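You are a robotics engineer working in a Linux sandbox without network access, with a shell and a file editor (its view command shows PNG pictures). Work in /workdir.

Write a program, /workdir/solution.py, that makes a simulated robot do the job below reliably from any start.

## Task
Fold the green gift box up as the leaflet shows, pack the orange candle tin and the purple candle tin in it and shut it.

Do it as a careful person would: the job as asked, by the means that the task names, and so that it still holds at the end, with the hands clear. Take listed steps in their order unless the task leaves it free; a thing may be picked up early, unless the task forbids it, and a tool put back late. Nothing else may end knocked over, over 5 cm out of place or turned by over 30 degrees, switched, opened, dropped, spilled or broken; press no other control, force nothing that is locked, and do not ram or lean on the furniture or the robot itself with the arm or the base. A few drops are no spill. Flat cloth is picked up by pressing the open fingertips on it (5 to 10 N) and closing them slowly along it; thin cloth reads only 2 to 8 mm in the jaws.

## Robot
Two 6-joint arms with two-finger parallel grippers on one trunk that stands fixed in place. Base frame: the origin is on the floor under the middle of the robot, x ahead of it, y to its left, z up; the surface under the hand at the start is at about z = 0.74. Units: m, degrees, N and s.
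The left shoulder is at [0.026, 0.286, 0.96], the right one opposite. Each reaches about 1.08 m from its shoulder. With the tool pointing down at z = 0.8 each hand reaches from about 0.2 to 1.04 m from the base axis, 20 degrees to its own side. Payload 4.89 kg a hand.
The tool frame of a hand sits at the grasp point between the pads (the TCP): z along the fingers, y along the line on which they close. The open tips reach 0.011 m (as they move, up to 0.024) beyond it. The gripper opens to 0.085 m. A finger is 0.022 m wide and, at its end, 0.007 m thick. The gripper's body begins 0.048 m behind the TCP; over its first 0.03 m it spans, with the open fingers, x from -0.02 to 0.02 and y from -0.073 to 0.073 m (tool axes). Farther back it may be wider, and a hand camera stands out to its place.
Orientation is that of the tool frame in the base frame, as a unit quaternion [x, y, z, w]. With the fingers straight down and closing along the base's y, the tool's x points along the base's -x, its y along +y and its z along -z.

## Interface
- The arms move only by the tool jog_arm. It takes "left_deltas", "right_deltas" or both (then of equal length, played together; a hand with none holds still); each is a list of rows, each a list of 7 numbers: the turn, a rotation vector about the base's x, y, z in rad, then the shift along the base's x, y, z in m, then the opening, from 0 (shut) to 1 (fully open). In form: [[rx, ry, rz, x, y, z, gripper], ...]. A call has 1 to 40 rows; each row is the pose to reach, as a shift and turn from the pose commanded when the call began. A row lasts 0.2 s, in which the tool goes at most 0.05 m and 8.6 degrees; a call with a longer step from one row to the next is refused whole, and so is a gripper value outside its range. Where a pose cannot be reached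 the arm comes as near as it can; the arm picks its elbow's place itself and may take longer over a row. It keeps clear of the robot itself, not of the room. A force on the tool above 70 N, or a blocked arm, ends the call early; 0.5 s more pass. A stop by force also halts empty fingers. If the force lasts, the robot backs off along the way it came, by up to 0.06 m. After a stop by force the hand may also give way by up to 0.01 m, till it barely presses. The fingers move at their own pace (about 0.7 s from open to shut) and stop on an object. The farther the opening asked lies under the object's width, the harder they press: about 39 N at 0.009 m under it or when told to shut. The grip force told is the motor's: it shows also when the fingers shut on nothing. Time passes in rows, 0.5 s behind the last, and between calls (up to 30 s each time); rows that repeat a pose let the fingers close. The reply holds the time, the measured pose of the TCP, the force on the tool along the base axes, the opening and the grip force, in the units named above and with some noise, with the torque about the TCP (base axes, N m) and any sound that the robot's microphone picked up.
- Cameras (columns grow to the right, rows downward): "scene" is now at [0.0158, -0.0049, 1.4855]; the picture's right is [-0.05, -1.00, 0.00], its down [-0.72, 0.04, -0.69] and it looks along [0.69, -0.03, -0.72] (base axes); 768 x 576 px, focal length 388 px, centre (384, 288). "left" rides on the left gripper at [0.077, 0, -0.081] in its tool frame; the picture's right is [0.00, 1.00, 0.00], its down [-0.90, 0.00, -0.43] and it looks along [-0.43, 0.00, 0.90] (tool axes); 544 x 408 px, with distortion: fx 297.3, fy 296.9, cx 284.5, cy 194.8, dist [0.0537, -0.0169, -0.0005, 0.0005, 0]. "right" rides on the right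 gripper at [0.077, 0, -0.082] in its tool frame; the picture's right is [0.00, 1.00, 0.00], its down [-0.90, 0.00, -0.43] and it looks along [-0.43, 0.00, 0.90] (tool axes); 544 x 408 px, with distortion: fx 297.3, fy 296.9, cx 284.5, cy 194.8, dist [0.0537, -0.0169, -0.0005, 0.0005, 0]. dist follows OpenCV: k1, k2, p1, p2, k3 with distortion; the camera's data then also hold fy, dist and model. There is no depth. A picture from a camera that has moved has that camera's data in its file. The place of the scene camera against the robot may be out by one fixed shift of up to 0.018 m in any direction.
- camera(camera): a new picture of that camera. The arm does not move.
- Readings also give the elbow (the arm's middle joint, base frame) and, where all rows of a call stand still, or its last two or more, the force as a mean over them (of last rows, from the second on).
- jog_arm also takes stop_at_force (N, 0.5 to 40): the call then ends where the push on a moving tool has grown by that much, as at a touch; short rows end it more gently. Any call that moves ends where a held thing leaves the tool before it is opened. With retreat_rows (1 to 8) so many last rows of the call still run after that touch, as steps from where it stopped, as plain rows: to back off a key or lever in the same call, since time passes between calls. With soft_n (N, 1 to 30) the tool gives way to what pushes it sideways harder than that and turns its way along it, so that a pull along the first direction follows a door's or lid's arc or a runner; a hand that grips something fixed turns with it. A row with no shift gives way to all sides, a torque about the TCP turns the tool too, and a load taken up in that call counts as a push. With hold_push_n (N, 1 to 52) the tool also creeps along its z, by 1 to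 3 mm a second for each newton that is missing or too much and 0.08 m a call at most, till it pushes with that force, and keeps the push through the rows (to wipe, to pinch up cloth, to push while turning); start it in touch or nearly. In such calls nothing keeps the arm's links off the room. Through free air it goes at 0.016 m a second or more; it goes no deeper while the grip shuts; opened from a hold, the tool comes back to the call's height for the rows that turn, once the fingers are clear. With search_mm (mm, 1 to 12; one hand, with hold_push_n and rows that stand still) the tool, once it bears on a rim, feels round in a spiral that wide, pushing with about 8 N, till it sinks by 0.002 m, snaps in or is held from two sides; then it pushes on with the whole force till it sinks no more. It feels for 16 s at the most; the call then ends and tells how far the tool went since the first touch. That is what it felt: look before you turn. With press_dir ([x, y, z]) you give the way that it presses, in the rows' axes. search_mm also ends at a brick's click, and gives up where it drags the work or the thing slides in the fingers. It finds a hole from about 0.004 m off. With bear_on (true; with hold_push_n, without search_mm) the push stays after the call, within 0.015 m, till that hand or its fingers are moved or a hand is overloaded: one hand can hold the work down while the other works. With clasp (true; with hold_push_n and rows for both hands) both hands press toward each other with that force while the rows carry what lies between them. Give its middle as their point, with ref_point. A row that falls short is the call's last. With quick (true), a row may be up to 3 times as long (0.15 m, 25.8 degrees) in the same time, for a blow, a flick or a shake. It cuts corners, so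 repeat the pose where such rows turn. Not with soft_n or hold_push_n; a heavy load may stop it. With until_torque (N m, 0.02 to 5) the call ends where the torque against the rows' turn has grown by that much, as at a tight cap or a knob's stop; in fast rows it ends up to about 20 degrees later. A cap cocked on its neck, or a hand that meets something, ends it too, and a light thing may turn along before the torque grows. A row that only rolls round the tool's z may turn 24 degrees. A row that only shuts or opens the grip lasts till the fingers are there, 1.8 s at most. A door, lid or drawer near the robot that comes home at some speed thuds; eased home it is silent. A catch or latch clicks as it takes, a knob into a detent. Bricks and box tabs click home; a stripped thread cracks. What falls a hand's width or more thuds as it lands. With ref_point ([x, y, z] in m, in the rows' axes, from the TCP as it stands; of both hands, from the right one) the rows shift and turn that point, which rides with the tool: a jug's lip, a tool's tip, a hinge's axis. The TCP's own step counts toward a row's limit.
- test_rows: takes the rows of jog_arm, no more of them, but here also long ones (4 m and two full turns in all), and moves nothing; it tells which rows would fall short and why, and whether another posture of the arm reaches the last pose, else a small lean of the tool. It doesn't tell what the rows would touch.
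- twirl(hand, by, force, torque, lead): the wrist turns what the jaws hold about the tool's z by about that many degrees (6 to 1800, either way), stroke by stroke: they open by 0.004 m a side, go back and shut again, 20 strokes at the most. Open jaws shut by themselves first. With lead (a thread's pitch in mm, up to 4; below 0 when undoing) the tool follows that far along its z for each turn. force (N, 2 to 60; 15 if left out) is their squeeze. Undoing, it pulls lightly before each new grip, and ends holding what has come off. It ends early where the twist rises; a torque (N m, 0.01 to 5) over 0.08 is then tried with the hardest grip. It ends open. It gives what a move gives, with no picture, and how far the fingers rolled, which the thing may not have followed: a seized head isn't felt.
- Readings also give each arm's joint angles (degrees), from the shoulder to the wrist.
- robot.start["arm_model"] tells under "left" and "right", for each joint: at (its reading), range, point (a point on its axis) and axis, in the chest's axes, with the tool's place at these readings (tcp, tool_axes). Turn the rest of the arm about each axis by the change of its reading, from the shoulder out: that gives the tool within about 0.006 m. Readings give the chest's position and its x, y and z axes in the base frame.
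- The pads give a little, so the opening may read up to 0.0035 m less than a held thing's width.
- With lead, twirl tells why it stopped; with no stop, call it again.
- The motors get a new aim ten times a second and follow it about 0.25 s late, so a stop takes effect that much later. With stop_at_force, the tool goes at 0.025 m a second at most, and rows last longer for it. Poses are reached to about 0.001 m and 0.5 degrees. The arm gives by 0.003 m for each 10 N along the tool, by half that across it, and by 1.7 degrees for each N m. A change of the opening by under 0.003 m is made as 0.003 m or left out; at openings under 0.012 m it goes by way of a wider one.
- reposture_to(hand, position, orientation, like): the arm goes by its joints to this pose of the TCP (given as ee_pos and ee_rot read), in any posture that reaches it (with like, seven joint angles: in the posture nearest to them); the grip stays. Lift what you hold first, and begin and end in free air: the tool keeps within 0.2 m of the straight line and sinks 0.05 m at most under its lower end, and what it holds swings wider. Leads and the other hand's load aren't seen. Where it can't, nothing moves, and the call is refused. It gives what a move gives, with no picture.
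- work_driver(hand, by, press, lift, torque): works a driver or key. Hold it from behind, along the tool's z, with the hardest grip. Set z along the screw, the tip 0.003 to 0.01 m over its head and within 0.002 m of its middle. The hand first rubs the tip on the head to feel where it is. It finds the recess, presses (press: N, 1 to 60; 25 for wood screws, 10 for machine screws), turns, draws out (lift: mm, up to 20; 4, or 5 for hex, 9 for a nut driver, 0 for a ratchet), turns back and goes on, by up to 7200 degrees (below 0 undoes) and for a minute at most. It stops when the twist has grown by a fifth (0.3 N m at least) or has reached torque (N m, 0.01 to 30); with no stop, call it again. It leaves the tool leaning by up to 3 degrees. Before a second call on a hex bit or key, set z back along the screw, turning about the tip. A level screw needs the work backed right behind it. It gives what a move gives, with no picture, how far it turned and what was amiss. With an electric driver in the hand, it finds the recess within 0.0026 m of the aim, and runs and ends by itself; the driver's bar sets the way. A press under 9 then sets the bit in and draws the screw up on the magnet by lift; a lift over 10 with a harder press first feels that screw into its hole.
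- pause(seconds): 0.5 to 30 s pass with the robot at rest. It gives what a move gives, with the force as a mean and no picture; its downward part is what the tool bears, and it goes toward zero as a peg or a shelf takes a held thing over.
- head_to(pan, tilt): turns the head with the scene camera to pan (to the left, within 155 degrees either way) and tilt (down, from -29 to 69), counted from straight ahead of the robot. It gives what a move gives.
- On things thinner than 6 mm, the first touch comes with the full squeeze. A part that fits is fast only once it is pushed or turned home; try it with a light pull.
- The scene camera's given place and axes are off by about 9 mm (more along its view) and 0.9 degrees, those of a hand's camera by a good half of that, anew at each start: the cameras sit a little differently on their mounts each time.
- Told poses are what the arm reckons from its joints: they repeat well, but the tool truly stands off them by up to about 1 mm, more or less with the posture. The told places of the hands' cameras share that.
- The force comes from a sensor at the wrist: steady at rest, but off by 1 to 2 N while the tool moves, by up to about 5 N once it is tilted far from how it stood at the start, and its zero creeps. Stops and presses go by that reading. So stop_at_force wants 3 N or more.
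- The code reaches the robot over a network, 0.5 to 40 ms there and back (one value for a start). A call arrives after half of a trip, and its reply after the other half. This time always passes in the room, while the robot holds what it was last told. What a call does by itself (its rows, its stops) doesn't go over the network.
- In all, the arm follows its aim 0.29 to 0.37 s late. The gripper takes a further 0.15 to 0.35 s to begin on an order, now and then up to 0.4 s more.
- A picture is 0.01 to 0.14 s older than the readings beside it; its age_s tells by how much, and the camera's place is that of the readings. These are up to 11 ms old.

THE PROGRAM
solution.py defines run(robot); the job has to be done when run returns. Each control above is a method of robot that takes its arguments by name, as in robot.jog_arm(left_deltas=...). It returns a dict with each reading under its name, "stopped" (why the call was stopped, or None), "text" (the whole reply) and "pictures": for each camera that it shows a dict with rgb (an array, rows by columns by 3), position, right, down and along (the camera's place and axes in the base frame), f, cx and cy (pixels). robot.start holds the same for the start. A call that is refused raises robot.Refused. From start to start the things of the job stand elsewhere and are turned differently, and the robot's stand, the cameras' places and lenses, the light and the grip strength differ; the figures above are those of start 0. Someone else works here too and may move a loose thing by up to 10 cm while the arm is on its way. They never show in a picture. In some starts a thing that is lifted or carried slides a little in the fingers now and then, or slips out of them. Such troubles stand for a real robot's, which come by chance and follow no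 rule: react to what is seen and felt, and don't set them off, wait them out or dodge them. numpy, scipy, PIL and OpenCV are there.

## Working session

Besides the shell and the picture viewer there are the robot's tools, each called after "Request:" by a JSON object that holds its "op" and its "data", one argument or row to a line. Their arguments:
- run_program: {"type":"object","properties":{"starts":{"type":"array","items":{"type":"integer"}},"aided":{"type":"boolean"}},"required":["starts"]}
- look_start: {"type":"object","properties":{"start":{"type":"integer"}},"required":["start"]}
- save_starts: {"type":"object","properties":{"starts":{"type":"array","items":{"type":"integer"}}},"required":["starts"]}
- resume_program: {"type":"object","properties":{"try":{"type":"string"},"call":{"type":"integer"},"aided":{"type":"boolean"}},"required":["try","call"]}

Start 0 reads:
time_s: 0.0
left_ee_pos: [0.5369, 0.161, 1.057]
left_ee_rot: [0.0, 1.0, 0.0, 0.0]
left_wrist_force: [0.0, 0.0, 0.0]
left_ft_torque: [0.0, 0.0, 0.0]
left_grip_width: 0.0852
left_gripper_force: 0.0
left_joint angles: [14.2, 5.8, 0.0, 96.6, 102.4, 90.0, 14.2]
left_elbow: [0.1, 0.4028, 1.3831]
right_ee_pos: [0.6355, -0.375, 1.0738]
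right_ee_rot: [0.001, 1.0, -0.001, 0.001]
right_wrist_force: [0.0, 0.0, 0.0]
right_ft_torque: [0.0, 0.0, 0.0]
right_grip_width: 0.0852
right_gripper_force: 0.1
right_joint angles: [-8.9, 10.1, 0.0, 89.2, 99.3, 90.1, -8.9]
right_elbow: [0.1341, -0.4252, 1.3781]
chest position: [-0.0, 0.0, 0.9599]
chest axes: [[1.0, 0.0, 0.0], [0.0, 1.0, 0.0], [0.0, 0.0, 1.0]]
head pan, tilt: [-2.8, 46.0]
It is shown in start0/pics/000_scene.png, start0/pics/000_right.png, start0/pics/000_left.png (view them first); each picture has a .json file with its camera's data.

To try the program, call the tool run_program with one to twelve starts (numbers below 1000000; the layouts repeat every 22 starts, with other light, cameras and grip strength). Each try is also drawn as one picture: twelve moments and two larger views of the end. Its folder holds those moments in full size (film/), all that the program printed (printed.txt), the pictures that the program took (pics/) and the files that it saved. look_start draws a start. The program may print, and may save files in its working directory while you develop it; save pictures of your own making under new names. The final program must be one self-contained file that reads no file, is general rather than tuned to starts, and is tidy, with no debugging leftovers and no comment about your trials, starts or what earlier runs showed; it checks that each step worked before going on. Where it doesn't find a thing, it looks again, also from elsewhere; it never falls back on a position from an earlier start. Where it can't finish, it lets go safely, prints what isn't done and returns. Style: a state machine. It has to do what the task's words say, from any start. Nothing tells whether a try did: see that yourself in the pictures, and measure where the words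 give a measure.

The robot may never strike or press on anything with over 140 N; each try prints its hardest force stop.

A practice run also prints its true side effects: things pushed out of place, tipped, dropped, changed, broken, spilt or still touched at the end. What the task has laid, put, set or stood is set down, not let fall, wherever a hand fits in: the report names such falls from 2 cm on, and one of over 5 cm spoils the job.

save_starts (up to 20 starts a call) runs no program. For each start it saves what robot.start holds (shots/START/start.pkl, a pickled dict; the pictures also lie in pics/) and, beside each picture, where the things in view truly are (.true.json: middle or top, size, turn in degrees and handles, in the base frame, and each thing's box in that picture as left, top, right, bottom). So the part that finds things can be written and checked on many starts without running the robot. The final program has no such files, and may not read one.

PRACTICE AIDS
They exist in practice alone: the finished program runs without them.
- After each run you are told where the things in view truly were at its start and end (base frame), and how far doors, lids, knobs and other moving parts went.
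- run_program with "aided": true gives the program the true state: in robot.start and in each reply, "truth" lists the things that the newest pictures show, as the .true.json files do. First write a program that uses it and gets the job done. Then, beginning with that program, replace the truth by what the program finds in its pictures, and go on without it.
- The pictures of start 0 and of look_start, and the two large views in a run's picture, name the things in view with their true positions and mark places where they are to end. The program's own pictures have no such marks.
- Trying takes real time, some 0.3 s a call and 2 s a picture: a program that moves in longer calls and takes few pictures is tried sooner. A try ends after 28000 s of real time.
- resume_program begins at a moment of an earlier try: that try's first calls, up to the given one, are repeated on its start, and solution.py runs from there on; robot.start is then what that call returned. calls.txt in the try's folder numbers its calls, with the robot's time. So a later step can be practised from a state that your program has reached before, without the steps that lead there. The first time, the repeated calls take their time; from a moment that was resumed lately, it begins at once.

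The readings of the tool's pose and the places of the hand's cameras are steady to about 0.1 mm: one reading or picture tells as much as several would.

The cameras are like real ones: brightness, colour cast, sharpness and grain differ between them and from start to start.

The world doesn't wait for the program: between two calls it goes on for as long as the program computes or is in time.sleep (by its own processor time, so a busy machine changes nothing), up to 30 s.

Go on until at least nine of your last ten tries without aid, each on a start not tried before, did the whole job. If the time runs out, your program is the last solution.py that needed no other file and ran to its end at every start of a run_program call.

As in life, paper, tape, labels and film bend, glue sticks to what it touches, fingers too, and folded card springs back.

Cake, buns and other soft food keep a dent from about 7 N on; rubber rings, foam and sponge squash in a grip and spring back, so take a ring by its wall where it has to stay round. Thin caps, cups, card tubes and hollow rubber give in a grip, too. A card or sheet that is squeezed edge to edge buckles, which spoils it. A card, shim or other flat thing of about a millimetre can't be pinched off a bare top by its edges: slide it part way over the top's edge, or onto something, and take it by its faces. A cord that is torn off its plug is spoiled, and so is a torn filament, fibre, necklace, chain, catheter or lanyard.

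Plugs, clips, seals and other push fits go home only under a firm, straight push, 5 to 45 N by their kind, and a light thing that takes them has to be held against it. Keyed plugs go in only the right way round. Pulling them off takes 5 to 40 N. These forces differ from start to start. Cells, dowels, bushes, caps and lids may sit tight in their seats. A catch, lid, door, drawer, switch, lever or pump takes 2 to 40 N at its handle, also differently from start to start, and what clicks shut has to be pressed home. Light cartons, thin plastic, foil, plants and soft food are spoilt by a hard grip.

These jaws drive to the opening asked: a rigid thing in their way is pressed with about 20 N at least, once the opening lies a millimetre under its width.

```bash
cd /workdir; ls -laR . | head -50; cat start0/pics/*.json; nproc; free -g; python3 -c "import sys, numpy, scipy, cv2, PIL; print(sys.version, numpy.__version__, scipy.__version__, cv2.__version__, PIL.__version__)"
```

```text
.:
total 16
drwxr-xr-x  4 agent agent 4096 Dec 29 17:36 .
drwxr-xr-x 22 root  root  4096 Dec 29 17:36 ..
drwxr-xr-x  2 agent agent 4096 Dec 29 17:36 pics
drwxr-xr-x  3 agent agent 4096 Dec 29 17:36 start0

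./pics:
total 8
drwxr-xr-x 2 agent agent 4096 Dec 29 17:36 .
drwxr-xr-x 4 agent agent 4096 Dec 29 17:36 ..

./start0:
total 12
drwxr-xr-x 3 agent agent 4096 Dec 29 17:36 .
drwxr-xr-x 4 agent agent 4096 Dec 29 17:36 ..
drwxr-xr-x 2 agent agent 4096 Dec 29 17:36 pics

./start0/pics:
total 1136
drwxr-xr-x 2 agent agent   4096 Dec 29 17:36 .
drwxr-xr-x 3 agent agent   4096 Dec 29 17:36 ..
-rw-r--r-- 1 agent agent    274 Jan  1  1970 000_left.json
-rw-r--r-- 1 agent agent 306874 Jan  1  1970 000_left.png
-rw-r--r-- 1 agent agent    271 Jan  1  1970 000_right.json
-rw-r--r-- 1 agent agent 257269 Jan  1  1970 000_right.png
-rw-r--r-- 1 agent agent    200 Jan  1  1970 000_scene.json
-rw-r--r-- 1 agent agent 573673 Jan  1  1970 000_scene.png
{"position": [0.4599, 0.1612, 1.1381], "right": [0.0011, 1.0, 0.0008], "down": [0.9029, -0.0012, 0.4298], "along": [0.4298, 0.0003, -0.9029], "f": 297.3, "cx": 284.5, "cy": 194.8, "fy": 296.9, "dist": [0.0537, -0.0169, -0.0005, 0.0005, 0], "model": "radial", "age_s": 0.025}{"position": [0.5586, -0.3749, 1.1549], "right": [0.0016, 1.0, -0.0], "down": [0.9024, -0.0013, 0.431], "along": [0.431, -0.0007, -0.9024], "f": 297.3, "cx": 284.5, "cy": 194.8, "fy": 296.9, "dist": [0.0537, -0.0169, -0.0005, 0.0005, 0], "model": "radial", "age_s": 0.02}{"position": [0.0158, -0.0049, 1.4855], "right": [-0.0488, -0.9988, 0.0], "down": [-0.7185, 0.0351, -0.6947], "along": [0.6938, -0.0339, -0.7193], "f": 387.9, "cx": 384.0, "cy": 288.0, "age_s": 0.036}2
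               total        used        free      shared  buff/cache   available
Mem:               3           0           3           0           0           3
Swap:              0           0           0
3.13.15 (main, Aug  5 2026, 12:25:43) [GCC 15.3.0] 2.3.5 1.16.1 4.12.0 12.3.0
```

View /workdir/start0/pics/000_scene.png

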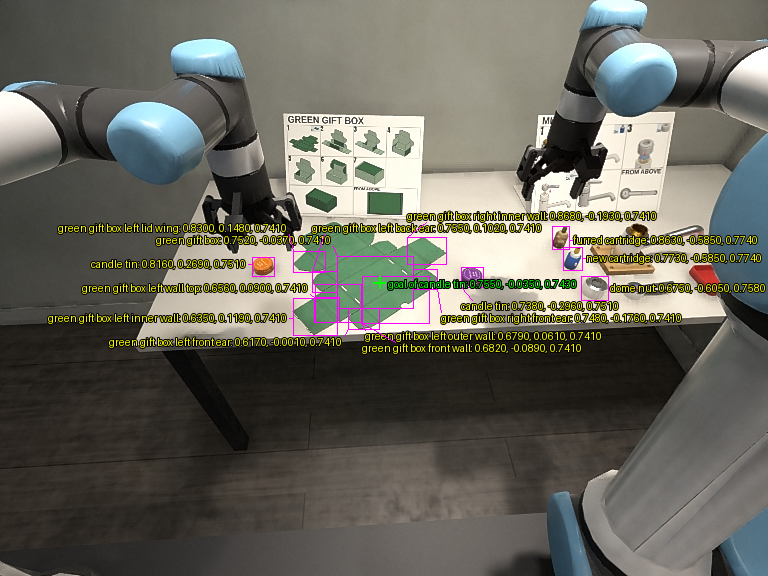

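View /workdir/start0/pics/000_left.png

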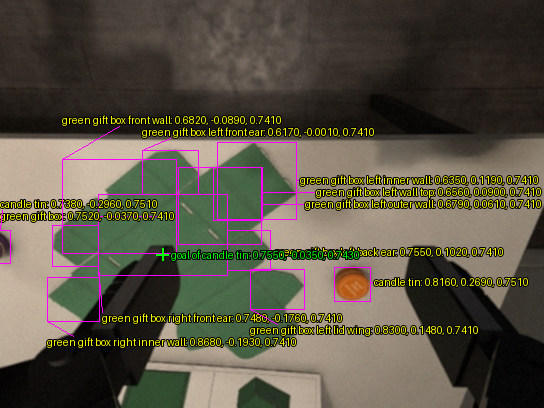

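View /workdir/start0/pics/000_right.png

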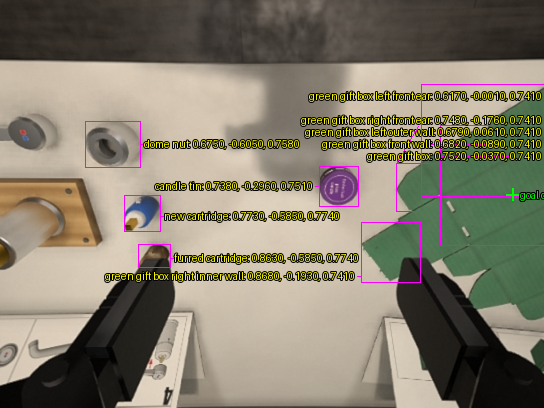

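Request:
{"op": "save_starts", "data": {
  "starts": [0,1,2,3,4,5,6,7,8,9,10,11,12,13,14,15,16,17,18,19]
}}

```text
shots/0: start.pkl, pics/000_scene.true.json, pics/000_right.true.json, pics/000_left.true.json
shots/1: start.pkl, pics/000_scene.true.json, pics/000_right.true.json, pics/000_left.true.json
shots/2: start.pkl, pics/000_scene.true.json, pics/000_right.true.json, pics/000_left.true.json
shots/3: start.pkl, pics/000_scene.true.json, pics/000_right.true.json, pics/000_left.true.json
shots/4: start.pkl, pics/000_scene.true.json, pics/000_right.true.json, pics/000_left.true.json
shots/5: start.pkl, pics/000_scene.true.json, pics/000_right.true.json, pics/000_left.true.json
shots/6: start.pkl, pics/000_scene.true.json, pics/000_right.true.json, pics/000_left.true.json
shots/7: start.pkl, pics/000_scene.true.json, pics/000_right.true.json, pics/000_left.true.json
shots/8: start.pkl, pics/000_scene.true.json, pics/000_right.true.json, pics/000_left.true.json
shots/9: start.pkl, pics/000_scene.true.json, pics/000_right.true.json, pics/000_left.true.json
shots/10: start.pkl, pics/000_scene.true.json, pics/000_right.true.json, pics/000_left.true.json
shots/11: start.pkl, pics/000_scene.true.json, pics/000_right.true.json, pics/000_left.true.json
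shots/12: start.pkl, pics/000_scene.true.json, pics/000_right.true.json, pics/000_left.true.json
shots/13: start.pkl, pics/000_scene.true.json, pics/000_right.true.json, pics/000_left.true.json
shots/14: start.pkl, pics/000_scene.true.json, pics/000_right.true.json, pics/000_left.true.json
shots/15: start.pkl, pics/000_scene.true.json, pics/000_right.true.json, pics/000_left.true.json
shots/16: start.pkl, pics/000_scene.true.json, pics/000_right.true.json, pics/000_left.true.json
shots/17: start.pkl, pics/000_scene.true.json, pics/000_right.true.json, pics/000_left.true.json
shots/18: start.pkl, pics/000_scene.true.json, pics/000_right.true.json, pics/000_left.true.json
shots/19: start.pkl, pics/000_scene.true.json, pics/000_right.true.json, pics/000_left.true.json
```

```bash
cd /workdir; ls -R shots | head -40; cat shots/0/pics/*scene*.true.json
```

```text
shots:
0
1
10
11
12
13
14
15
16
17
18
19
2
3
4
5
6
7
8
9

shots/0:
pics
start.pkl

shots/0/pics:
000_left.json
000_left.png
000_left.true.json
000_right.json
000_right.png
000_right.true.json
000_scene.json
000_scene.png
000_scene.true.json

shots/1:
pics
start.pkl
{"time_s": 0.0, "things": [{"name": "green gift box", "centre": [0.752, -0.037, 0.741], "size": [0.176, 0.108, 0.003], "yaw": -53.0, "tilt": 0, "foot_top_z": [0.74, 0.743], "box": [337, 256, 413, 308]}, {"name": "candle tin", "centre": [0.816, 0.269, 0.751], "size": [0.055, 0.055, 0.022], "yaw": -140.0, "tilt": 0, "foot_top_z": [0.74, 0.762], "box": [252, 257, 274, 276]}, {"name": "green gift box inside", "top": [0.755, -0.035, 0.743], "size": [0.132, 0.081], "yaw": -53.0}, {"name": "candle tin", "centre": [0.738, -0.296, 0.751], "size": [0.055, 0.055, 0.022], "yaw": -2.0, "tilt": 0, "foot_top_z": [0.74, 0.762], "box": [461, 267, 483, 287]}, {"name": "green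 gift box left inner wall", "centre": [0.635, 0.119, 0.741], "handles": [[0.62, 0.14, 0.741]], "moves": "turns", "axis": [0.8, 0.6, 0.0], "pivot": [0.655, 0.093, 0.741], "now": 0.0, "shut_open": [90.0, 0.0], "box": [293, 298, 337, 335]}, {"name": "green gift box left wall top", "centre": [0.656, 0.09, 0.741], "moves": "turns", "axis": [0.8, 0.6, 0.0], "pivot": [0.659, 0.087, 0.741], "now": 0.0, "shut_open": [90.0, 0.0], "box": [314, 297, 339, 322]}, {"name": "green gift box left outer wall", "centre": [0.679, 0.061, 0.741], "moves": "turns", "axis": [0.8, 0.6, 0.0], "pivot": [0.699, 0.034, 0.741], "now": -0.0, "shut_open": [90.0, 0.0], "box": [315, 284, 361, 322]}, {"name": "green gift box left front ear", "centre": [0.617, -0.001, 0.741], "handles": [[0.61, 0.015, 0.741]], "moves": "turns", "axis": [0.8, 0.6, 0.0], "pivot": [0.63, -0.022, 0.741], "now": -0.0, "shut_open": [90.0, 0.0], "box": [348, 308, 379, 329]}, {"name": "green gift box left back ear", "centre": [0.755, 0.102, 0.741], "handles": [[0.742, 0.114, 0.741]], "moves": "turns", "axis": [0.8, 0.6, 0.0], "pivot": [0.771, 0.084, 0.741], "now": 0.0, "shut_open": [90.0, 0.0], "box": [312, 271, 337, 292]}, {"name": "dome nut", "centre": [0.675, -0.605, 0.758], "size": [0.056, 0.056, 0.035], "yaw": -90.0, "tilt": 0, "foot_top_z": [0.74, 0.775], "box": [581, 276, 608, 300]}, {"name": "new cartridge", "centre": [0.773, -0.585, 0.774], "size": [0.035, 0.038, 0.068], "yaw": -90.0, "tilt": 0, "foot_top_z": [0.74, 0.808], "box": [563, 247, 582, 270]}, {"name": "green gift box right front ear", "centre": [0.748, -0.176, 0.741], "handles": [[0.762, -0.188, 0.741]], "moves": "turns", "axis": [-0.8, -0.6, 0.0], "pivot": [0.732, -0.158, 0.741], "now": -0.0, "shut_open": [90.0, 0.0], "box": [413, 269, 437, 289]}, {"name": "green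 gift box front wall", "centre": [0.682, -0.089, 0.741], "moves": "turns", "axis": [-0.6, 0.8, 0.0], "pivot": [0.708, -0.069, 0.741], "now": 0.0, "shut_open": [90.0, 0.0], "box": [362, 276, 429, 323]}, {"name": "green gift box left lid wing", "centre": [0.83, 0.148, 0.741], "handles": [[0.823, 0.174, 0.741]], "moves": "turns", "axis": [0.8, 0.6, 0.0], "pivot": [0.843, 0.127, 0.741], "now": 0.0, "shut_open": [90.0, 0.0], "box": [293, 251, 325, 272]}, {"name": "furred cartridge", "centre": [0.863, -0.585, 0.774], "size": [0.035, 0.038, 0.068], "yaw": -90.0, "tilt": 0, "foot_top_z": [0.74, 0.808], "box": [552, 226, 569, 249]}, {"name": "green gift box right inner wall", "centre": [0.868, -0.193, 0.741], "handles": [[0.883, -0.214, 0.741]], "moves": "turns", "axis": [-0.8, -0.6, 0.0], "pivot": [0.849, -0.167, 0.741], "now": 0.0, "shut_open": [90.0, 0.0], "box": [407, 237, 446, 264]}]}
```

```bash
cd /workdir; python3 -c "
import pickle, json, glob
s=pickle.load(open('shots/0/start.pkl','rb'))
for k,v in s.items():
    if k=='pictures':
        for c,p in v.items(): print(c,{a:(b if a!='rgb' else b.shape) for a,b in p.items()})
    else: print(k,v)
for i in range(20):
    th={}
    for f in sorted(glob.glob(f'shots/{i}/pics/*.true.json')):
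        for t in json.load(open(f))['things']:
            th[(t['name'],tuple(t.get('centre',t.get('top'))))]=t
    print('---',i)
    s=pickle.load(open(f'shots/{i}/start.pkl','rb'))
    print(s['left_ee_pos'],s['right_ee_pos'],s['chest position'] if 'chest position' in s else '', s['text'][-60:].replace('\n',' '))
    for k,t in th.items():
        if 'moves' in t and 'gift box' in t['name']: continue
        print('   ',t['name'],k[1],t.get('size'),t.get('yaw'))
"

```

```text
stopped None
text time_s: 0.0
left_ee_pos: [0.5369, 0.161, 1.057]
left_ee_rot: [0.0, 1.0, 0.0, 0.0]
left_wrist_force: [0.0, 0.0, 0.0]
left_ft_torque: [0.0, 0.0, 0.0]
left_grip_width: 0.0852
left_gripper_force: 0.0
left_joint angles: [14.2, 5.8, 0.0, 96.6, 102.4, 90.0, 14.2]
left_elbow: [0.1, 0.4028, 1.3831]
right_ee_pos: [0.6355, -0.375, 1.0738]
right_ee_rot: [0.001, 1.0, -0.001, 0.001]
right_wrist_force: [0.0, 0.0, 0.0]
right_ft_torque: [0.0, 0.0, 0.0]
right_grip_width: 0.0852
right_gripper_force: 0.1
right_joint angles: [-8.9, 10.1, 0.0, 89.2, 99.3, 90.1, -8.9]
right_elbow: [0.1341, -0.4252, 1.3781]
chest position: [-0.0, 0.0, 0.9599]
chest axes: [[1.0, 0.0, 0.0], [0.0, 1.0, 0.0], [0.0, 0.0, 1.0]]
head pan, tilt: [-2.8, 46.0]
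time_s 0.0
left_ee_pos [0.5369, 0.161, 1.057]
left_ee_rot [0.0, 1.0, 0.0, 0.0]
left_wrist_force [0.0, 0.0, 0.0]
left_ft_torque [0.0, 0.0, 0.0]
left_grip_width 0.0852
left_gripper_force 0.0
left_joint angles [14.2, 5.8, 0.0, 96.6, 102.4, 90.0, 14.2]
left_elbow [0.1, 0.4028, 1.3831]
right_ee_pos [0.6355, -0.375, 1.0738]
right_ee_rot [0.001, 1.0, -0.001, 0.001]
right_wrist_force [0.0, 0.0, 0.0]
right_ft_torque [0.0, 0.0, 0.0]
right_grip_width 0.0852
right_gripper_force 0.1
right_joint angles [-8.9, 10.1, 0.0, 89.2, 99.3, 90.1, -8.9]
right_elbow [0.1341, -0.4252, 1.3781]
chest position [-0.0, 0.0, 0.9599]
chest axes [[1.0, 0.0, 0.0], [0.0, 1.0, 0.0], [0.0, 0.0, 1.0]]
head pan, tilt [-2.8, 46.0]
scene {'position': array([ 0.0158, -0.0049,  1.4855]), 'right': array([-0.0488, -0.9988,  0.    ]), 'down': array([-0.7185,  0.0351, -0.6947]), 'along': array([ 0.6938, -0.0339, -0.7193]), 'f': 387.9, 'cx': 384.0, 'cy': 288.0, 'age_s': 0.036, 'rgb': (576, 768, 3)}
right {'position': array([ 0.5586, -0.3749,  1.1549]), 'right': array([ 0.0016,  1.    , -0.    ]), 'down': array([ 0.9024, -0.0013,  0.431 ]), 'along': array([ 4.310e-01, -7.000e-04, -9.024e-01]), 'f': 297.3, 'cx': 284.5, 'cy': 194.8, 'fy': 296.9, 'dist': array([ 0.0537, -0.0169, -0.0005,  0.0005,  0.    ]), 'model': 'radial', 'age_s': 0.02, 'rgb': (408, 544, 3)}
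left {'position': array([0.4599, 0.1612, 1.1381]), 'right': array([1.1e-03, 1.0e+00, 8.0e-04]), 'down': array([ 0.9029, -0.0012,  0.4298]), 'along': array([ 4.298e-01,  3.000e-04, -9.029e-01]), 'f': 297.3, 'cx': 284.5, 'cy': 194.8, 'fy': 296.9, 'dist': array([ 0.0537, -0.0169, -0.0005,  0.0005,  0.    ]), 'model': 'radial', 'age_s': 0.025, 'rgb': (408, 544, 3)}
arm_model {'left': {'at': [14.17, 5.78, 0.0, 96.58, 102.4, 89.97, 14.16], 'range': [[-170.0, 170.0], [-95.0, 112.0], [0.0, 0.0], [2.0, 164.0], [-66.0, 273.0], [-170.0, 170.0], [-175.0, 175.0]], 'point': [[0.06, 0.42, 0.0], [0.0262, 0.2862, 0.0], [0.0262, 0.2862, 0.0], [0.0998, 0.4027, 0.4228], [0.4711, 0.309, 0.3389], [0.44, 0.1858, 0.3389], [0.537, 0.1613, 0.2389]], 'axis': [[0.0, 0.0, -1.0], [0.2448, 0.9696, 0.0], [0.0, 0.0, 0.0], [0.2448, 0.9696, 0.0], [-0.2448, -0.9696, 0.0], [0.9696, -0.2448, 0.0006], [-0.0005, 0.0007, 1.0]], 'slides': [False, False, False, False, False, False, False], 'tcp': [0.537, 0.1612, 0.0969], 'tool_axes': [[-1.0, 0.0003, -0.0005], [0.0003, 1.0, -0.0007], [0.0005, -0.0007, -1.0]]}, 'right': {'at': [-8.91, 10.05, 0.0, 89.18, 99.34, 90.08, -8.85], 'range': [[-170.0, 170.0], [-95.0, 112.0], [0.0, 0.0], [2.0, 164.0], [-66.0, 273.0], [-170.0, 170.0], [-175.0, 175.0]], 'point': [[0.06, -0.42, 0.0], [0.0814, -0.2837, 0.0], [0.0814, -0.2837, 0.0], [0.1344, -0.4246, 0.4185], [0.5166, -0.4845, 0.3556], [0.5363, -0.3591, 0.3556], [0.6353, -0.3747, 0.2558]], 'axis': [[0.0, 0.0, 1.0], [0.155, 0.9879, 0.0], [0.0, 0.0, 0.0], [0.155, 0.9879, 0.0], [-0.155, -0.9879, 0.0], [-0.9879, 0.155, -0.0019], [0.0017, -0.0017, -1.0]], 'slides': [False, False, False, False, False, False, False], 'tcp': [0.6355, -0.375, 0.1137], 'tool_axes': [[-1.0, 0.001, -0.0017], [0.0011, 1.0, -0.0017], [0.0017, -0.0017, -1.0]]}}
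--- 0
[0.5369, 0.161, 1.057] [0.6355, -0.375, 1.0738] [-0.0, 0.0, 0.9599] .0, 1.0, 0.0], [0.0, 0.0, 1.0]] head pan, tilt: [-2.8, 46.0]
    green gift box (0.752, -0.037, 0.741) [0.176, 0.108, 0.003] -53.0
    candle tin (0.816, 0.269, 0.751) [0.055, 0.055, 0.022] -140.0
    green gift box inside (0.755, -0.035, 0.743) [0.132, 0.081] -53.0
    candle tin (0.738, -0.296, 0.751) [0.055, 0.055, 0.022] -2.0
    dome nut (0.675, -0.605, 0.758) [0.056, 0.056, 0.035] -90.0
    new cartridge (0.773, -0.585, 0.774) [0.035, 0.038, 0.068] -90.0
    furred cartridge (0.863, -0.585, 0.774) [0.035, 0.038, 0.068] -90.0
--- 1
[0.6847, 0.3169, 1.029] [0.5439, -0.1365, 1.0318] [0.0, 0.0001, 0.9601] 0.0, 1.0, 0.0], [0.0, 0.0, 1.0]] head pan, tilt: [5.5, 46.4]
    green gift box (0.75, 0.085, 0.741) [0.176, 0.108, 0.003] -76.0
    candle tin (0.807, 0.356, 0.751) [0.055, 0.055, 0.022] -101.0
    green gift box inside (0.754, 0.086, 0.743) [0.132, 0.081] -76.0
    candle tin (0.661, -0.201, 0.751) [0.055, 0.055, 0.022] -168.0
--- 2
[0.3574, 0.6626, 0.9734] [0.5355, -0.1652, 1.0703] [0.0001, -0.0, 0.96] .0, 1.0, 0.0], [0.0, 0.0, 1.0]] head pan, tilt: [10.1, 45.3]
    green gift box (0.822, 0.108, 0.741) [0.176, 0.108, 0.003] 41.0
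    candle tin (0.776, 0.449, 0.751) [0.055, 0.055, 0.022] 50.0
    green gift box inside (0.819, 0.111, 0.743) [0.132, 0.081] 41.0
    candle tin (0.706, -0.179, 0.751) [0.055, 0.055, 0.022] 64.0
--- 3
[0.4866, 0.2787, 1.0668] [0.5505, -0.1039, 1.0632] [-0.0, -0.0001, 0.9601] .0, 1.0, 0.0], [0.0, 0.0, 1.0]] head pan, tilt: [14.9, 36.3]
    green gift box (0.758, 0.173, 0.741) [0.176, 0.108, 0.003] -108.0
    candle tin (0.741, 0.489, 0.751) [0.055, 0.055, 0.022] 73.0
    green gift box inside (0.762, 0.172, 0.743) [0.132, 0.081] -108.0
    candle tin (0.892, -0.168, 0.751) [0.055, 0.055, 0.022] 75.0
--- 4
[0.6824, 0.3257, 1.0754] [0.5674, -0.2625, 1.0669] [-0.0, -0.0, 0.9601] .0, 1.0, 0.0], [0.0, 0.0, 1.0]] head pan, tilt: [-9.4, 46.1]
    green gift box (0.767, -0.001, 0.741) [0.176, 0.108, 0.003] -67.0
    candle tin (0.948, 0.247, 0.751) [0.055, 0.055, 0.022] -170.0
    green gift box inside (0.771, 0.0, 0.743) [0.132, 0.081] -67.0
    candle tin (0.82, -0.33, 0.751) [0.055, 0.055, 0.022] 98.0
--- 5
[0.5485, 0.1163, 1.0762] [0.3552, -0.6572, 1.0797] [0.0001, 0.0, 0.9602] .0, 1.0, 0.0], [0.0, 0.0, 1.0]] head pan, tilt: [-2.2, 41.8]
    green gift box (0.754, -0.139, 0.741) [0.176, 0.108, 0.003] -66.0
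    candle tin (0.773, 0.304, 0.751) [0.055, 0.055, 0.022] -176.0
    green gift box inside (0.758, -0.137, 0.743) [0.132, 0.081] -66.0
    candle tin (0.984, -0.43, 0.751) [0.055, 0.055, 0.022] 29.0
--- 6
[0.5307, 0.1811, 0.9985] [0.6048, -0.2213, 1.0197] [-0.0001, -0.0001, 0.96] 0.0, 1.0, 0.0], [0.0, 0.0, 1.0]] head pan, tilt: [0.2, 45.5]
    green gift box (0.715, 0.026, 0.741) [0.176, 0.108, 0.003] -71.0
    candle tin (0.765, 0.252, 0.751) [0.055, 0.055, 0.022] 174.0
    green gift box inside (0.718, 0.027, 0.743) [0.132, 0.081] -71.0
    candle tin (0.813, -0.293, 0.751) [0.055, 0.055, 0.022] -166.0
--- 7
[0.628, 0.3087, 1.0092] [0.5802, -0.3248, 1.0623] [0.0003, 0.0001, 0.9598] 0.0, 1.0, 0.0], [0.0, 0.0, 1.0]] head pan, tilt: [1.5, 43.4]
    green gift box (0.754, -0.033, 0.741) [0.176, 0.108, 0.003] -95.0
    candle tin (0.741, 0.274, 0.751) [0.055, 0.055, 0.022] 100.0
    green gift box inside (0.758, -0.033, 0.743) [0.132, 0.081] -95.0
    candle tin (0.908, -0.251, 0.751) [0.055, 0.055, 0.022] -47.0
    dome nut (0.675, -0.605, 0.758) [0.056, 0.056, 0.035] -90.0
    new cartridge (0.773, -0.585, 0.774) [0.035, 0.038, 0.068] -90.0
--- 8
[0.5977, 0.3079, 1.044] [0.4189, -0.5667, 1.1122] [0.0001, -0.0001, 0.9599] 0.0, 1.0, 0.0], [0.0, 0.0, 1.0]] head pan, tilt: [7.1, 44.1]
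    green gift box (0.739, 0.098, 0.741) [0.176, 0.108, 0.003] -103.0
    candle tin (0.82, 0.366, 0.751) [0.055, 0.055, 0.022] 85.0
    green gift box inside (0.743, 0.097, 0.743) [0.132, 0.081] -103.0
    candle tin (0.905, -0.12, 0.751) [0.055, 0.055, 0.022] 124.0
    dome nut (0.675, -0.605, 0.758) [0.056, 0.056, 0.035] -90.0
--- 9
[0.5508, 0.3506, 0.9757] [0.4121, -0.5744, 1.1281] [0.0, 0.0001, 0.96] .0, 1.0, 0.0], [0.0, 0.0, 1.0]] head pan, tilt: [-0.6, 32.9]
    green gift box (0.762, 0.076, 0.741) [0.176, 0.108, 0.003] -57.0
    candle tin (0.976, 0.407, 0.751) [0.055, 0.055, 0.022] 32.0
    green gift box inside (0.765, 0.078, 0.743) [0.132, 0.081] -57.0
    candle tin (0.968, -0.136, 0.751) [0.055, 0.055, 0.022] 39.0
--- 10
[0.6248, 0.2049, 1.0319] [0.3883, -0.6372, 0.9806] [0.0001, -0.0, 0.96] 0, 1.0, 0.0], [0.0, 0.0, 1.0]] head pan, tilt: [-11.3, 48.8]
    green gift box (0.75, -0.037, 0.741) [0.176, 0.108, 0.003] -88.0
    candle tin (0.921, 0.158, 0.751) [0.055, 0.055, 0.022] 178.0
    green gift box inside (0.754, -0.037, 0.743) [0.132, 0.081] -88.0
    candle tin (0.765, -0.329, 0.751) [0.055, 0.055, 0.022] -92.0
    dome nut (0.675, -0.655, 0.758) [0.056, 0.056, 0.035] -90.0
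    new cartridge (0.773, -0.635, 0.774) [0.035, 0.038, 0.068] -90.0
--- 11
[0.3655, 0.6941, 0.9857] [0.5441, -0.1357, 1.0198] [-0.0, 0.0, 0.96] 0.0, 1.0, 0.0], [0.0, 0.0, 1.0]] head pan, tilt: [8.8, 41.8]
    green gift box (0.769, 0.164, 0.741) [0.176, 0.108, 0.003] -83.0
    candle tin (0.852, 0.546, 0.751) [0.055, 0.055, 0.022] -91.0
    green gift box inside (0.773, 0.165, 0.743) [0.132, 0.081] -83.0
    candle tin (0.982, -0.011, 0.751) [0.055, 0.055, 0.022] 26.0
--- 12
[0.3875, 0.608, 1.0173] [0.6717, -0.279, 0.9722] [0.0, -0.0, 0.96] 0, 1.0, 0.0], [0.0, 0.0, 1.0]] head pan, tilt: [-12.7, 38.2]
    green gift box (0.766, -0.019, 0.741) [0.176, 0.108, 0.003] -82.0
    candle tin (0.929, 0.226, 0.751) [0.055, 0.055, 0.022] -47.0
    green gift box inside (0.77, -0.018, 0.743) [0.132, 0.081] -82.0
    candle tin (0.708, -0.274, 0.751) [0.055, 0.055, 0.022] 125.0
    new cartridge (0.773, -0.585, 0.774) [0.035, 0.038, 0.068] -90.0
    dome nut (0.675, -0.605, 0.758) [0.056, 0.056, 0.035] -90.0
    furred cartridge (0.863, -0.585, 0.774) [0.035, 0.038, 0.068] -90.0
--- 13
[0.6856, 0.199, 0.9957] [0.6901, -0.3652, 1.0689] [0.0, -0.0, 0.9599] .0, 1.0, 0.0], [0.0, 0.0, 1.0]] head pan, tilt: [-1.4, 41.7]
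    green gift box (0.75, -0.039, 0.741) [0.176, 0.108, 0.003] -69.0
    candle tin (0.781, 0.218, 0.751) [0.055, 0.055, 0.022] -92.0
    green gift box inside (0.754, -0.037, 0.743) [0.132, 0.081] -69.0
    candle tin (1.015, -0.314, 0.751) [0.055, 0.055, 0.022] -118.0
--- 14
[0.6785, 0.3366, 1.0413] [0.6222, -0.2614, 1.0286] [0.0001, 0.0001, 0.9602] 0.0, 1.0, 0.0], [0.0, 0.0, 1.0]] head pan, tilt: [6.8, 45.4]
    green gift box (0.755, 0.064, 0.741) [0.176, 0.108, 0.003] -82.0
    candle tin (0.716, 0.379, 0.751) [0.055, 0.055, 0.022] 98.0
    green gift box inside (0.759, 0.065, 0.743) [0.132, 0.081] -82.0
    candle tin (0.816, -0.259, 0.751) [0.055, 0.055, 0.022] -160.0
    dome nut (0.675, -0.505, 0.758) [0.056, 0.056, 0.035] -90.0
    new cartridge (0.773, -0.485, 0.774) [0.035, 0.038, 0.068] -90.0
--- 15
[0.612, 0.3672, 0.9801] [0.6616, -0.311, 0.9799] [0.0, -0.0001, 0.96] 0.0, 1.0, 0.0], [0.0, 0.0, 1.0]] head pan, tilt: [5.4, 45.2]
    green gift box (0.763, 0.019, 0.741) [0.176, 0.108, 0.003] -59.0
    candle tin (0.698, 0.341, 0.751) [0.055, 0.055, 0.022] 155.0
    green gift box inside (0.767, 0.021, 0.743) [0.132, 0.081] -59.0
    candle tin (0.78, -0.218, 0.751) [0.055, 0.055, 0.022] -148.0
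    new cartridge (0.773, -0.585, 0.774) [0.035, 0.038, 0.068] -90.0
    dome nut (0.675, -0.605, 0.758) [0.056, 0.056, 0.035] -90.0
--- 16
[0.6102, 0.1962, 1.0463] [0.5594, -0.2726, 1.016] [0.0, -0.0, 0.96] 0.0, 1.0, 0.0], [0.0, 0.0, 1.0]] head pan, tilt: [0.1, 43.0]
    green gift box (0.853, -0.036, 0.741) [0.176, 0.108, 0.003] 56.0
    candle tin (0.839, 0.292, 0.751) [0.055, 0.055, 0.022] -32.0
    green gift box inside (0.85, -0.034, 0.743) [0.132, 0.081] 56.0
    candle tin (0.727, -0.345, 0.751) [0.055, 0.055, 0.022] -179.0
--- 17
[0.5398, 0.1501, 1.0626] [0.7092, -0.3764, 1.0287] [-0.0001, 0.0, 0.96] .0, 1.0, 0.0], [0.0, 0.0, 1.0]] head pan, tilt: [-2.1, 43.8]
    green gift box (0.744, -0.087, 0.741) [0.176, 0.108, 0.003] -118.0
    candle tin (0.748, 0.312, 0.751) [0.055, 0.055, 0.022] 143.0
    green gift box inside (0.748, -0.089, 0.743) [0.132, 0.081] -118.0
    candle tin (0.883, -0.348, 0.751) [0.055, 0.055, 0.022] -15.0
    new cartridge (0.773, -0.685, 0.774) [0.035, 0.038, 0.068] -90.0
--- 18
[0.5067, 0.2389, 1.0548] [0.5949, -0.154, 1.0331] [0.0, 0.0001, 0.9599] 0.0, 1.0, 0.0], [0.0, 0.0, 1.0]] head pan, tilt: [0.5, 45.3]
    green gift box (0.74, 0.087, 0.741) [0.176, 0.108, 0.003] -88.0
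    candle tin (0.872, 0.237, 0.751) [0.055, 0.055, 0.022] -117.0
    green gift box inside (0.744, 0.087, 0.743) [0.132, 0.081] -88.0
    candle tin (0.713, -0.228, 0.751) [0.055, 0.055, 0.022] -175.0
--- 19
[0.6108, 0.2367, 0.9875] [0.7241, -0.3409, 0.9891] [0.0001, -0.0, 0.9599] 0.0, 1.0, 0.0], [0.0, 0.0, 1.0]] head pan, tilt: [0.3, 44.6]
    green gift box (0.773, -0.051, 0.741) [0.176, 0.108, 0.003] -57.0
    candle tin (0.73, 0.323, 0.751) [0.055, 0.055, 0.022] -141.0
    green gift box inside (0.776, -0.049, 0.743) [0.132, 0.081] -57.0
    candle tin (0.736, -0.313, 0.751) [0.055, 0.055, 0.022] -127.0
    new cartridge (0.823, -0.635, 0.774) [0.035, 0.038, 0.068] -90.0
```

```bash
cd /workdir; python3 -c "
from PIL import Image
ims=[Image.open(f'shots/{i}/pics/000_scene.png').crop((84,60,724,400)) for i in range(12)]
W=Image.new('RGB',(640*3,340*4))
for i,m in enumerate(ims): W.paste(m,((i%3)*640,(i//3)*340))
W.save('pics/m1.png')
Image.open('shots/0/pics/000_scene.png').crop((270,100,470,345)).resize((1000,1225),Image.LANCZOS).save('pics/z.png')
"

```

```text
(no output)
```

View /workdir/pics/m1.png

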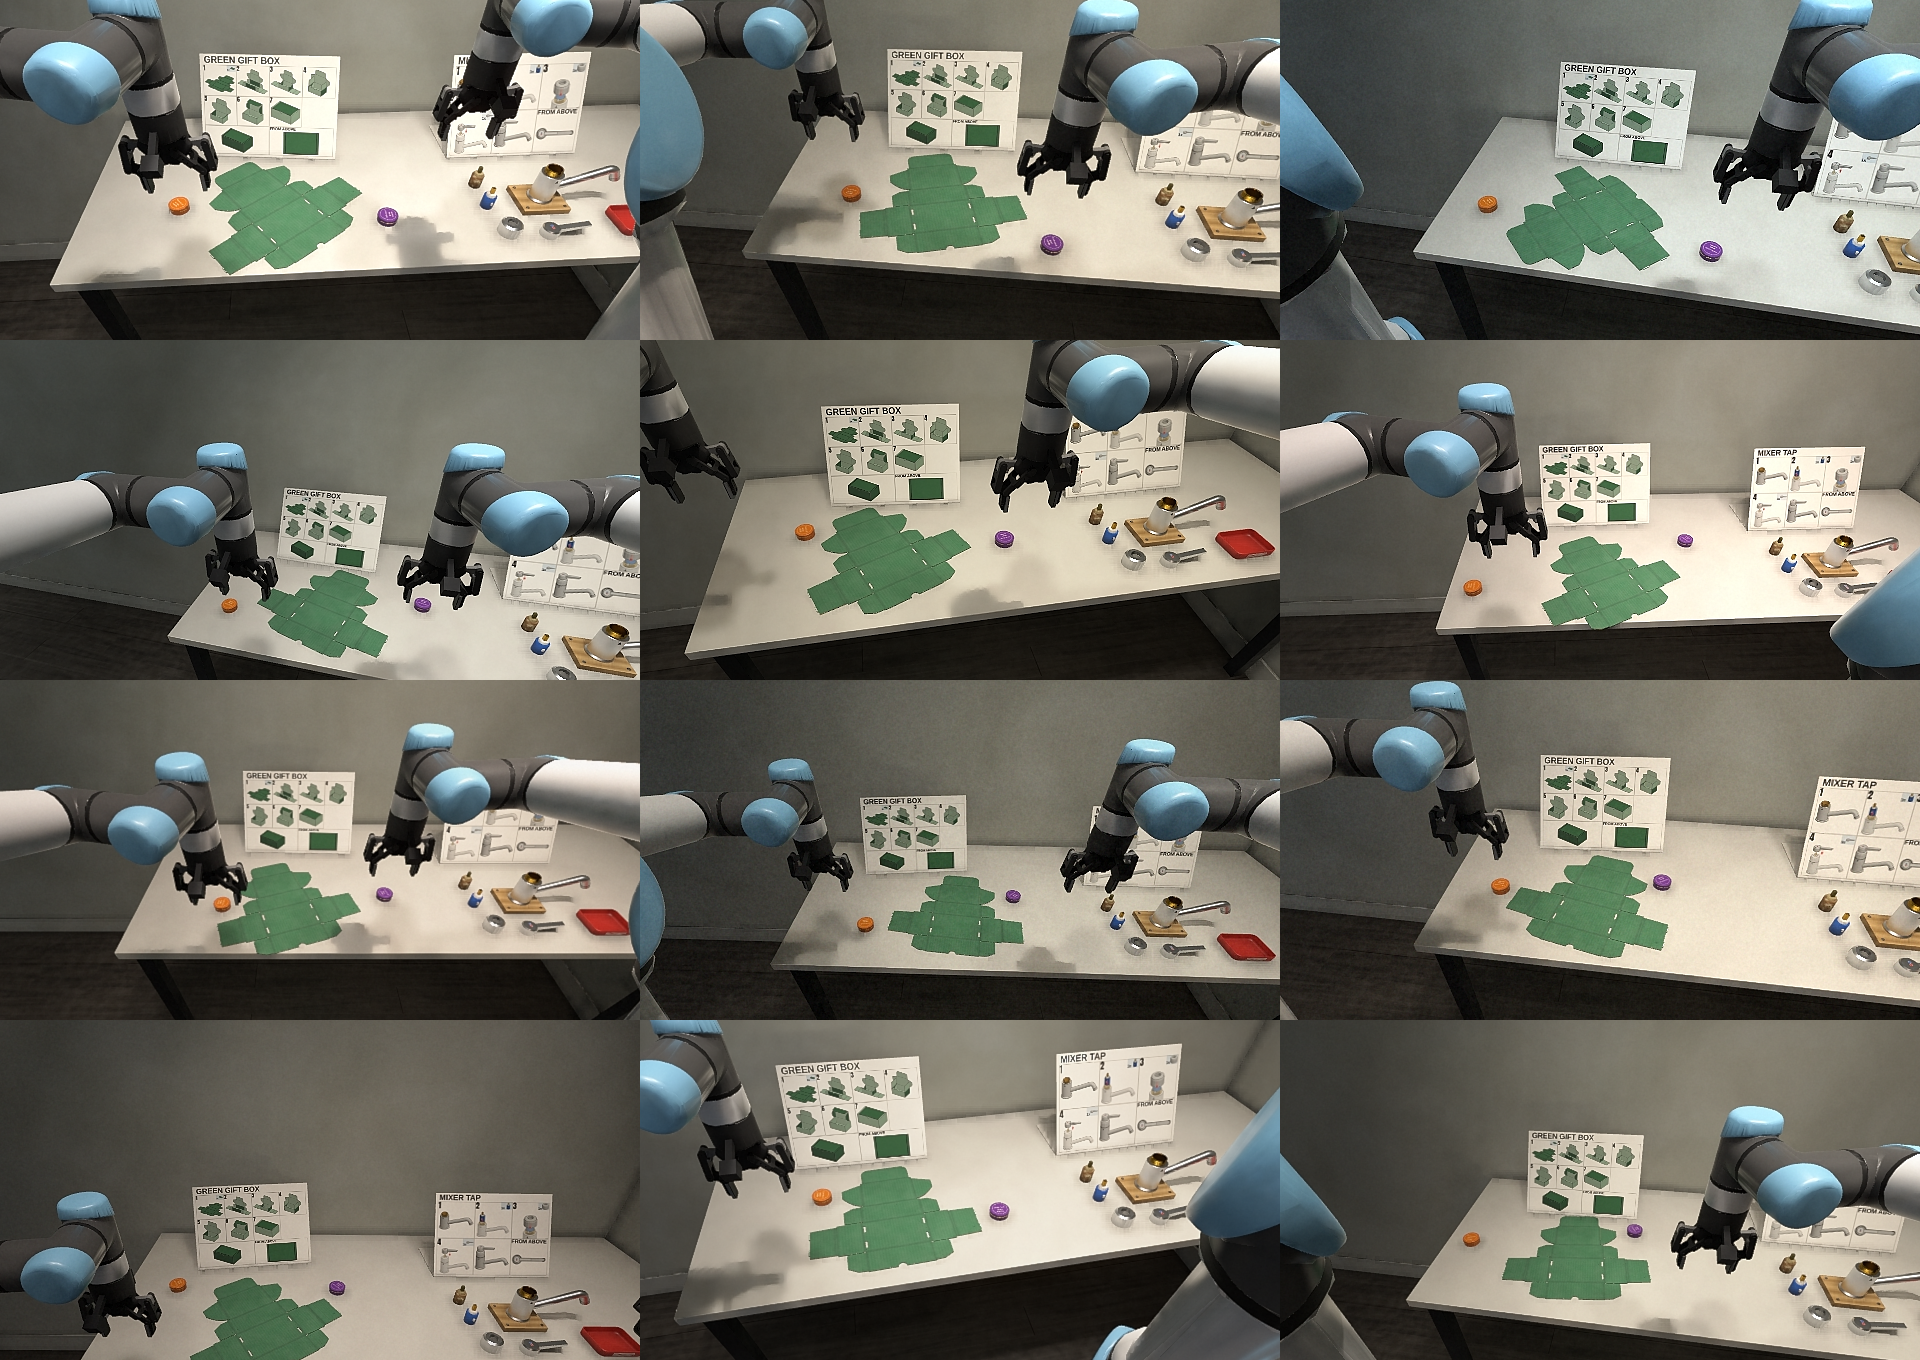

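View /workdir/pics/z.png

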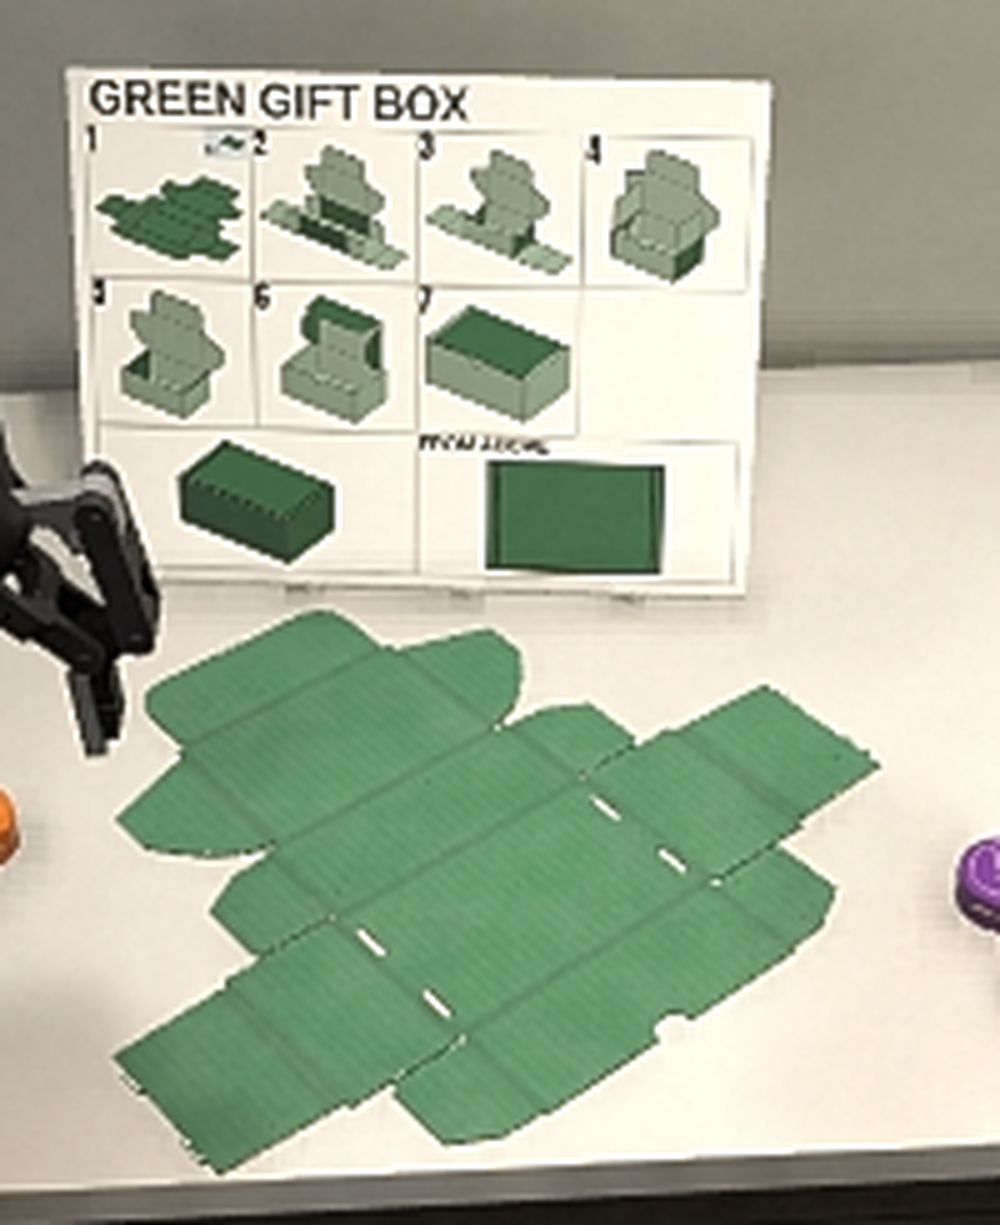

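```bash
cd /workdir; python3 -c "
import pickle, json, glob, numpy as np, collections
acc=collections.defaultdict(list)
for i in range(20):
    th={}
    for f in sorted(glob.glob(f'shots/{i}/pics/*.true.json')):
        for t in json.load(open(f))['things']:
            th[t['name']]=t
    b=th['green gift box']; a=np.radians(b['yaw'])
    for n,t in th.items():
        if n=='green gift box front wall':
            pass
    R=np.array([[np.cos(a),-np.sin(a),0],[np.sin(a),np.cos(a),0],[0,0,1]])
    c=np.array(b['centre'])
    for n,t in th.items():
        if 'moves' in t and 'gift' in n:
            acc[n].append(np.r_[(np.array(t['centre'])-c)@R*1000,(np.array(t['pivot'])-c)@R*1000,np.array(t['axis'])@R,(np.array(t.get('handles',[[0,0,0]])[0])-c)@R*1000*('handles' in t),t['now'],t['shut_open']])
np.set_printoptions(precision=1,suppress=True,linewidth=200)
for n,v in acc.items(): print(f'{n:36s}',len(v),np.mean(v,0), np.std(v,0)[:2])
"

```

```text
green gift box left inner wall       16 [-195.2    0.4    0.  -162.1    0.3    0.     0.     1.     0.  -220.4    0.5    0.     0.    90.     0. ] [0.4 1. ]
green gift box left wall top         16 [-158.9    0.3    0.  -155.3    0.4    0.     0.     1.     0.     0.     0.     0.     0.    90.     0. ] [0.4 0.9]
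green gift box left outer wall       17 [-122.1    0.4    0.   -88.3    0.2    0.     0.     1.     0.     0.     0.     0.     0.    90.     0. ] [0.3 0.7]
green gift box left front ear        19 [-109.   -85.9    0.   -85.   -88.2    0.     0.     1.     0.  -127.   -81.9    0.     0.    90.     0. ] [0.7 0.6]
green gift box left back ear         16 [-108.6   86.3    0.   -84.6   88.2    0.     0.     1.     0.  -126.6   82.6    0.     0.    90.     0. ] [0.5 0.6]
green gift box right front ear       15 [108.6 -86.4   0.   84.7 -88.5   0.   -0.   -1.    0.  126.7 -82.5   0.    0.   90.    0. ] [0.6 0.6]
green gift box front wall            16 [ -0.1 -87.2   0.   -0.  -54.1   0.   -1.    0.    0.    0.    0.    0.    0.   90.    0. ] [0.7 0.4]
green gift box left lid wing         9 [-101.1  173.6    0.   -76.4  171.7    0.     0.     1.     0.  -126.3  183.7    0.     0.    90.     0. ] [0.5 0.5]
green gift box right inner wall      14 [194.9  -0.5   0.  162.1  -0.5   0.   -0.   -1.    0.  220.2  -0.8   0.    0.   90.    0. ] [0.4 1. ]
green gift box right wall top        13 [158.8  -0.3   0.  155.2  -0.6   0.   -0.   -1.    0.    0.    0.    0.    0.   90.    0. ] [0.5 0.9]
green gift box back wall             10 [ 0.2 87.5  0.  -0.  53.9  0.   1.  -0.   0.   0.   0.   0.   0.  90.   0. ] [0.4 0.4]
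green gift box right outer wall      12 [122.1  -0.4   0.   88.3  -0.3   0.   -0.   -1.    0.    0.    0.    0.    0.   90.    0. ] [0.4 0.8]
green gift box right back ear        6 [109.2  85.8   0.   85.   88.1   0.   -0.   -1.    0.  126.8  81.8   0.    0.   90.    0. ] [0.6 0.6]
green gift box right lid wing        3 [101.1 173.7   0.   76.9 172.1   0.    0.   -1.    0.  126.3 183.6   0.    0.   90.    0. ] [0.9 0.4]
green gift box lid                   3 [ -0.5 173.5   0.   -0.2 121.2   0.    1.    0.    0.    0.    0.    0.    0.   90.    0. ] [0.8 0.1]
green gift box tuck flap             2 [ -1.2 255.8   0.   -1.1 225.5   0.    1.    0.    0.   -0.9 277.6   0.    0.   90.    0. ] [1.2 0.1]
```

Request:
{"op": "save_starts", "data": {
  "starts": [20,21,22,23,24,25,26,27,28,29,30,31,32,33,34,35,36,37,38,39]
}}

```text
shots/20: start.pkl, pics/000_scene.true.json, pics/000_right.true.json, pics/000_left.true.json
shots/21: start.pkl, pics/000_scene.true.json, pics/000_right.true.json, pics/000_left.true.json
shots/22: start.pkl, pics/000_scene.true.json, pics/000_right.true.json, pics/000_left.true.json
shots/23: start.pkl, pics/000_scene.true.json, pics/000_right.true.json, pics/000_left.true.json
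shots/24: start.pkl, pics/000_scene.true.json, pics/000_right.true.json, pics/000_left.true.json
shots/25: start.pkl, pics/000_scene.true.json, pics/000_right.true.json, pics/000_left.true.json
shots/26: start.pkl, pics/000_scene.true.json, pics/000_right.true.json, pics/000_left.true.json
shots/27: start.pkl, pics/000_scene.true.json, pics/000_right.true.json, pics/000_left.true.json
shots/28: start.pkl, pics/000_scene.true.json, pics/000_right.true.json, pics/000_left.true.json
shots/29: start.pkl, pics/000_scene.true.json, pics/000_right.true.json, pics/000_left.true.json
shots/30: start.pkl, pics/000_scene.true.json, pics/000_right.true.json, pics/000_left.true.json
shots/31: start.pkl, pics/000_scene.true.json, pics/000_right.true.json, pics/000_left.true.json
shots/32: start.pkl, pics/000_scene.true.json, pics/000_right.true.json, pics/000_left.true.json
shots/33: start.pkl, pics/000_scene.true.json, pics/000_right.true.json, pics/000_left.true.json
shots/34: start.pkl, pics/000_scene.true.json, pics/000_right.true.json, pics/000_left.true.json
shots/35: start.pkl, pics/000_scene.true.json, pics/000_right.true.json, pics/000_left.true.json
shots/36: start.pkl, pics/000_scene.true.json, pics/000_right.true.json, pics/000_left.true.json
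shots/37: start.pkl, pics/000_scene.true.json, pics/000_right.true.json, pics/000_left.true.json
shots/38: start.pkl, pics/000_scene.true.json, pics/000_right.true.json, pics/000_left.true.json
shots/39: start.pkl, pics/000_scene.true.json, pics/000_right.true.json, pics/000_left.true.json
```

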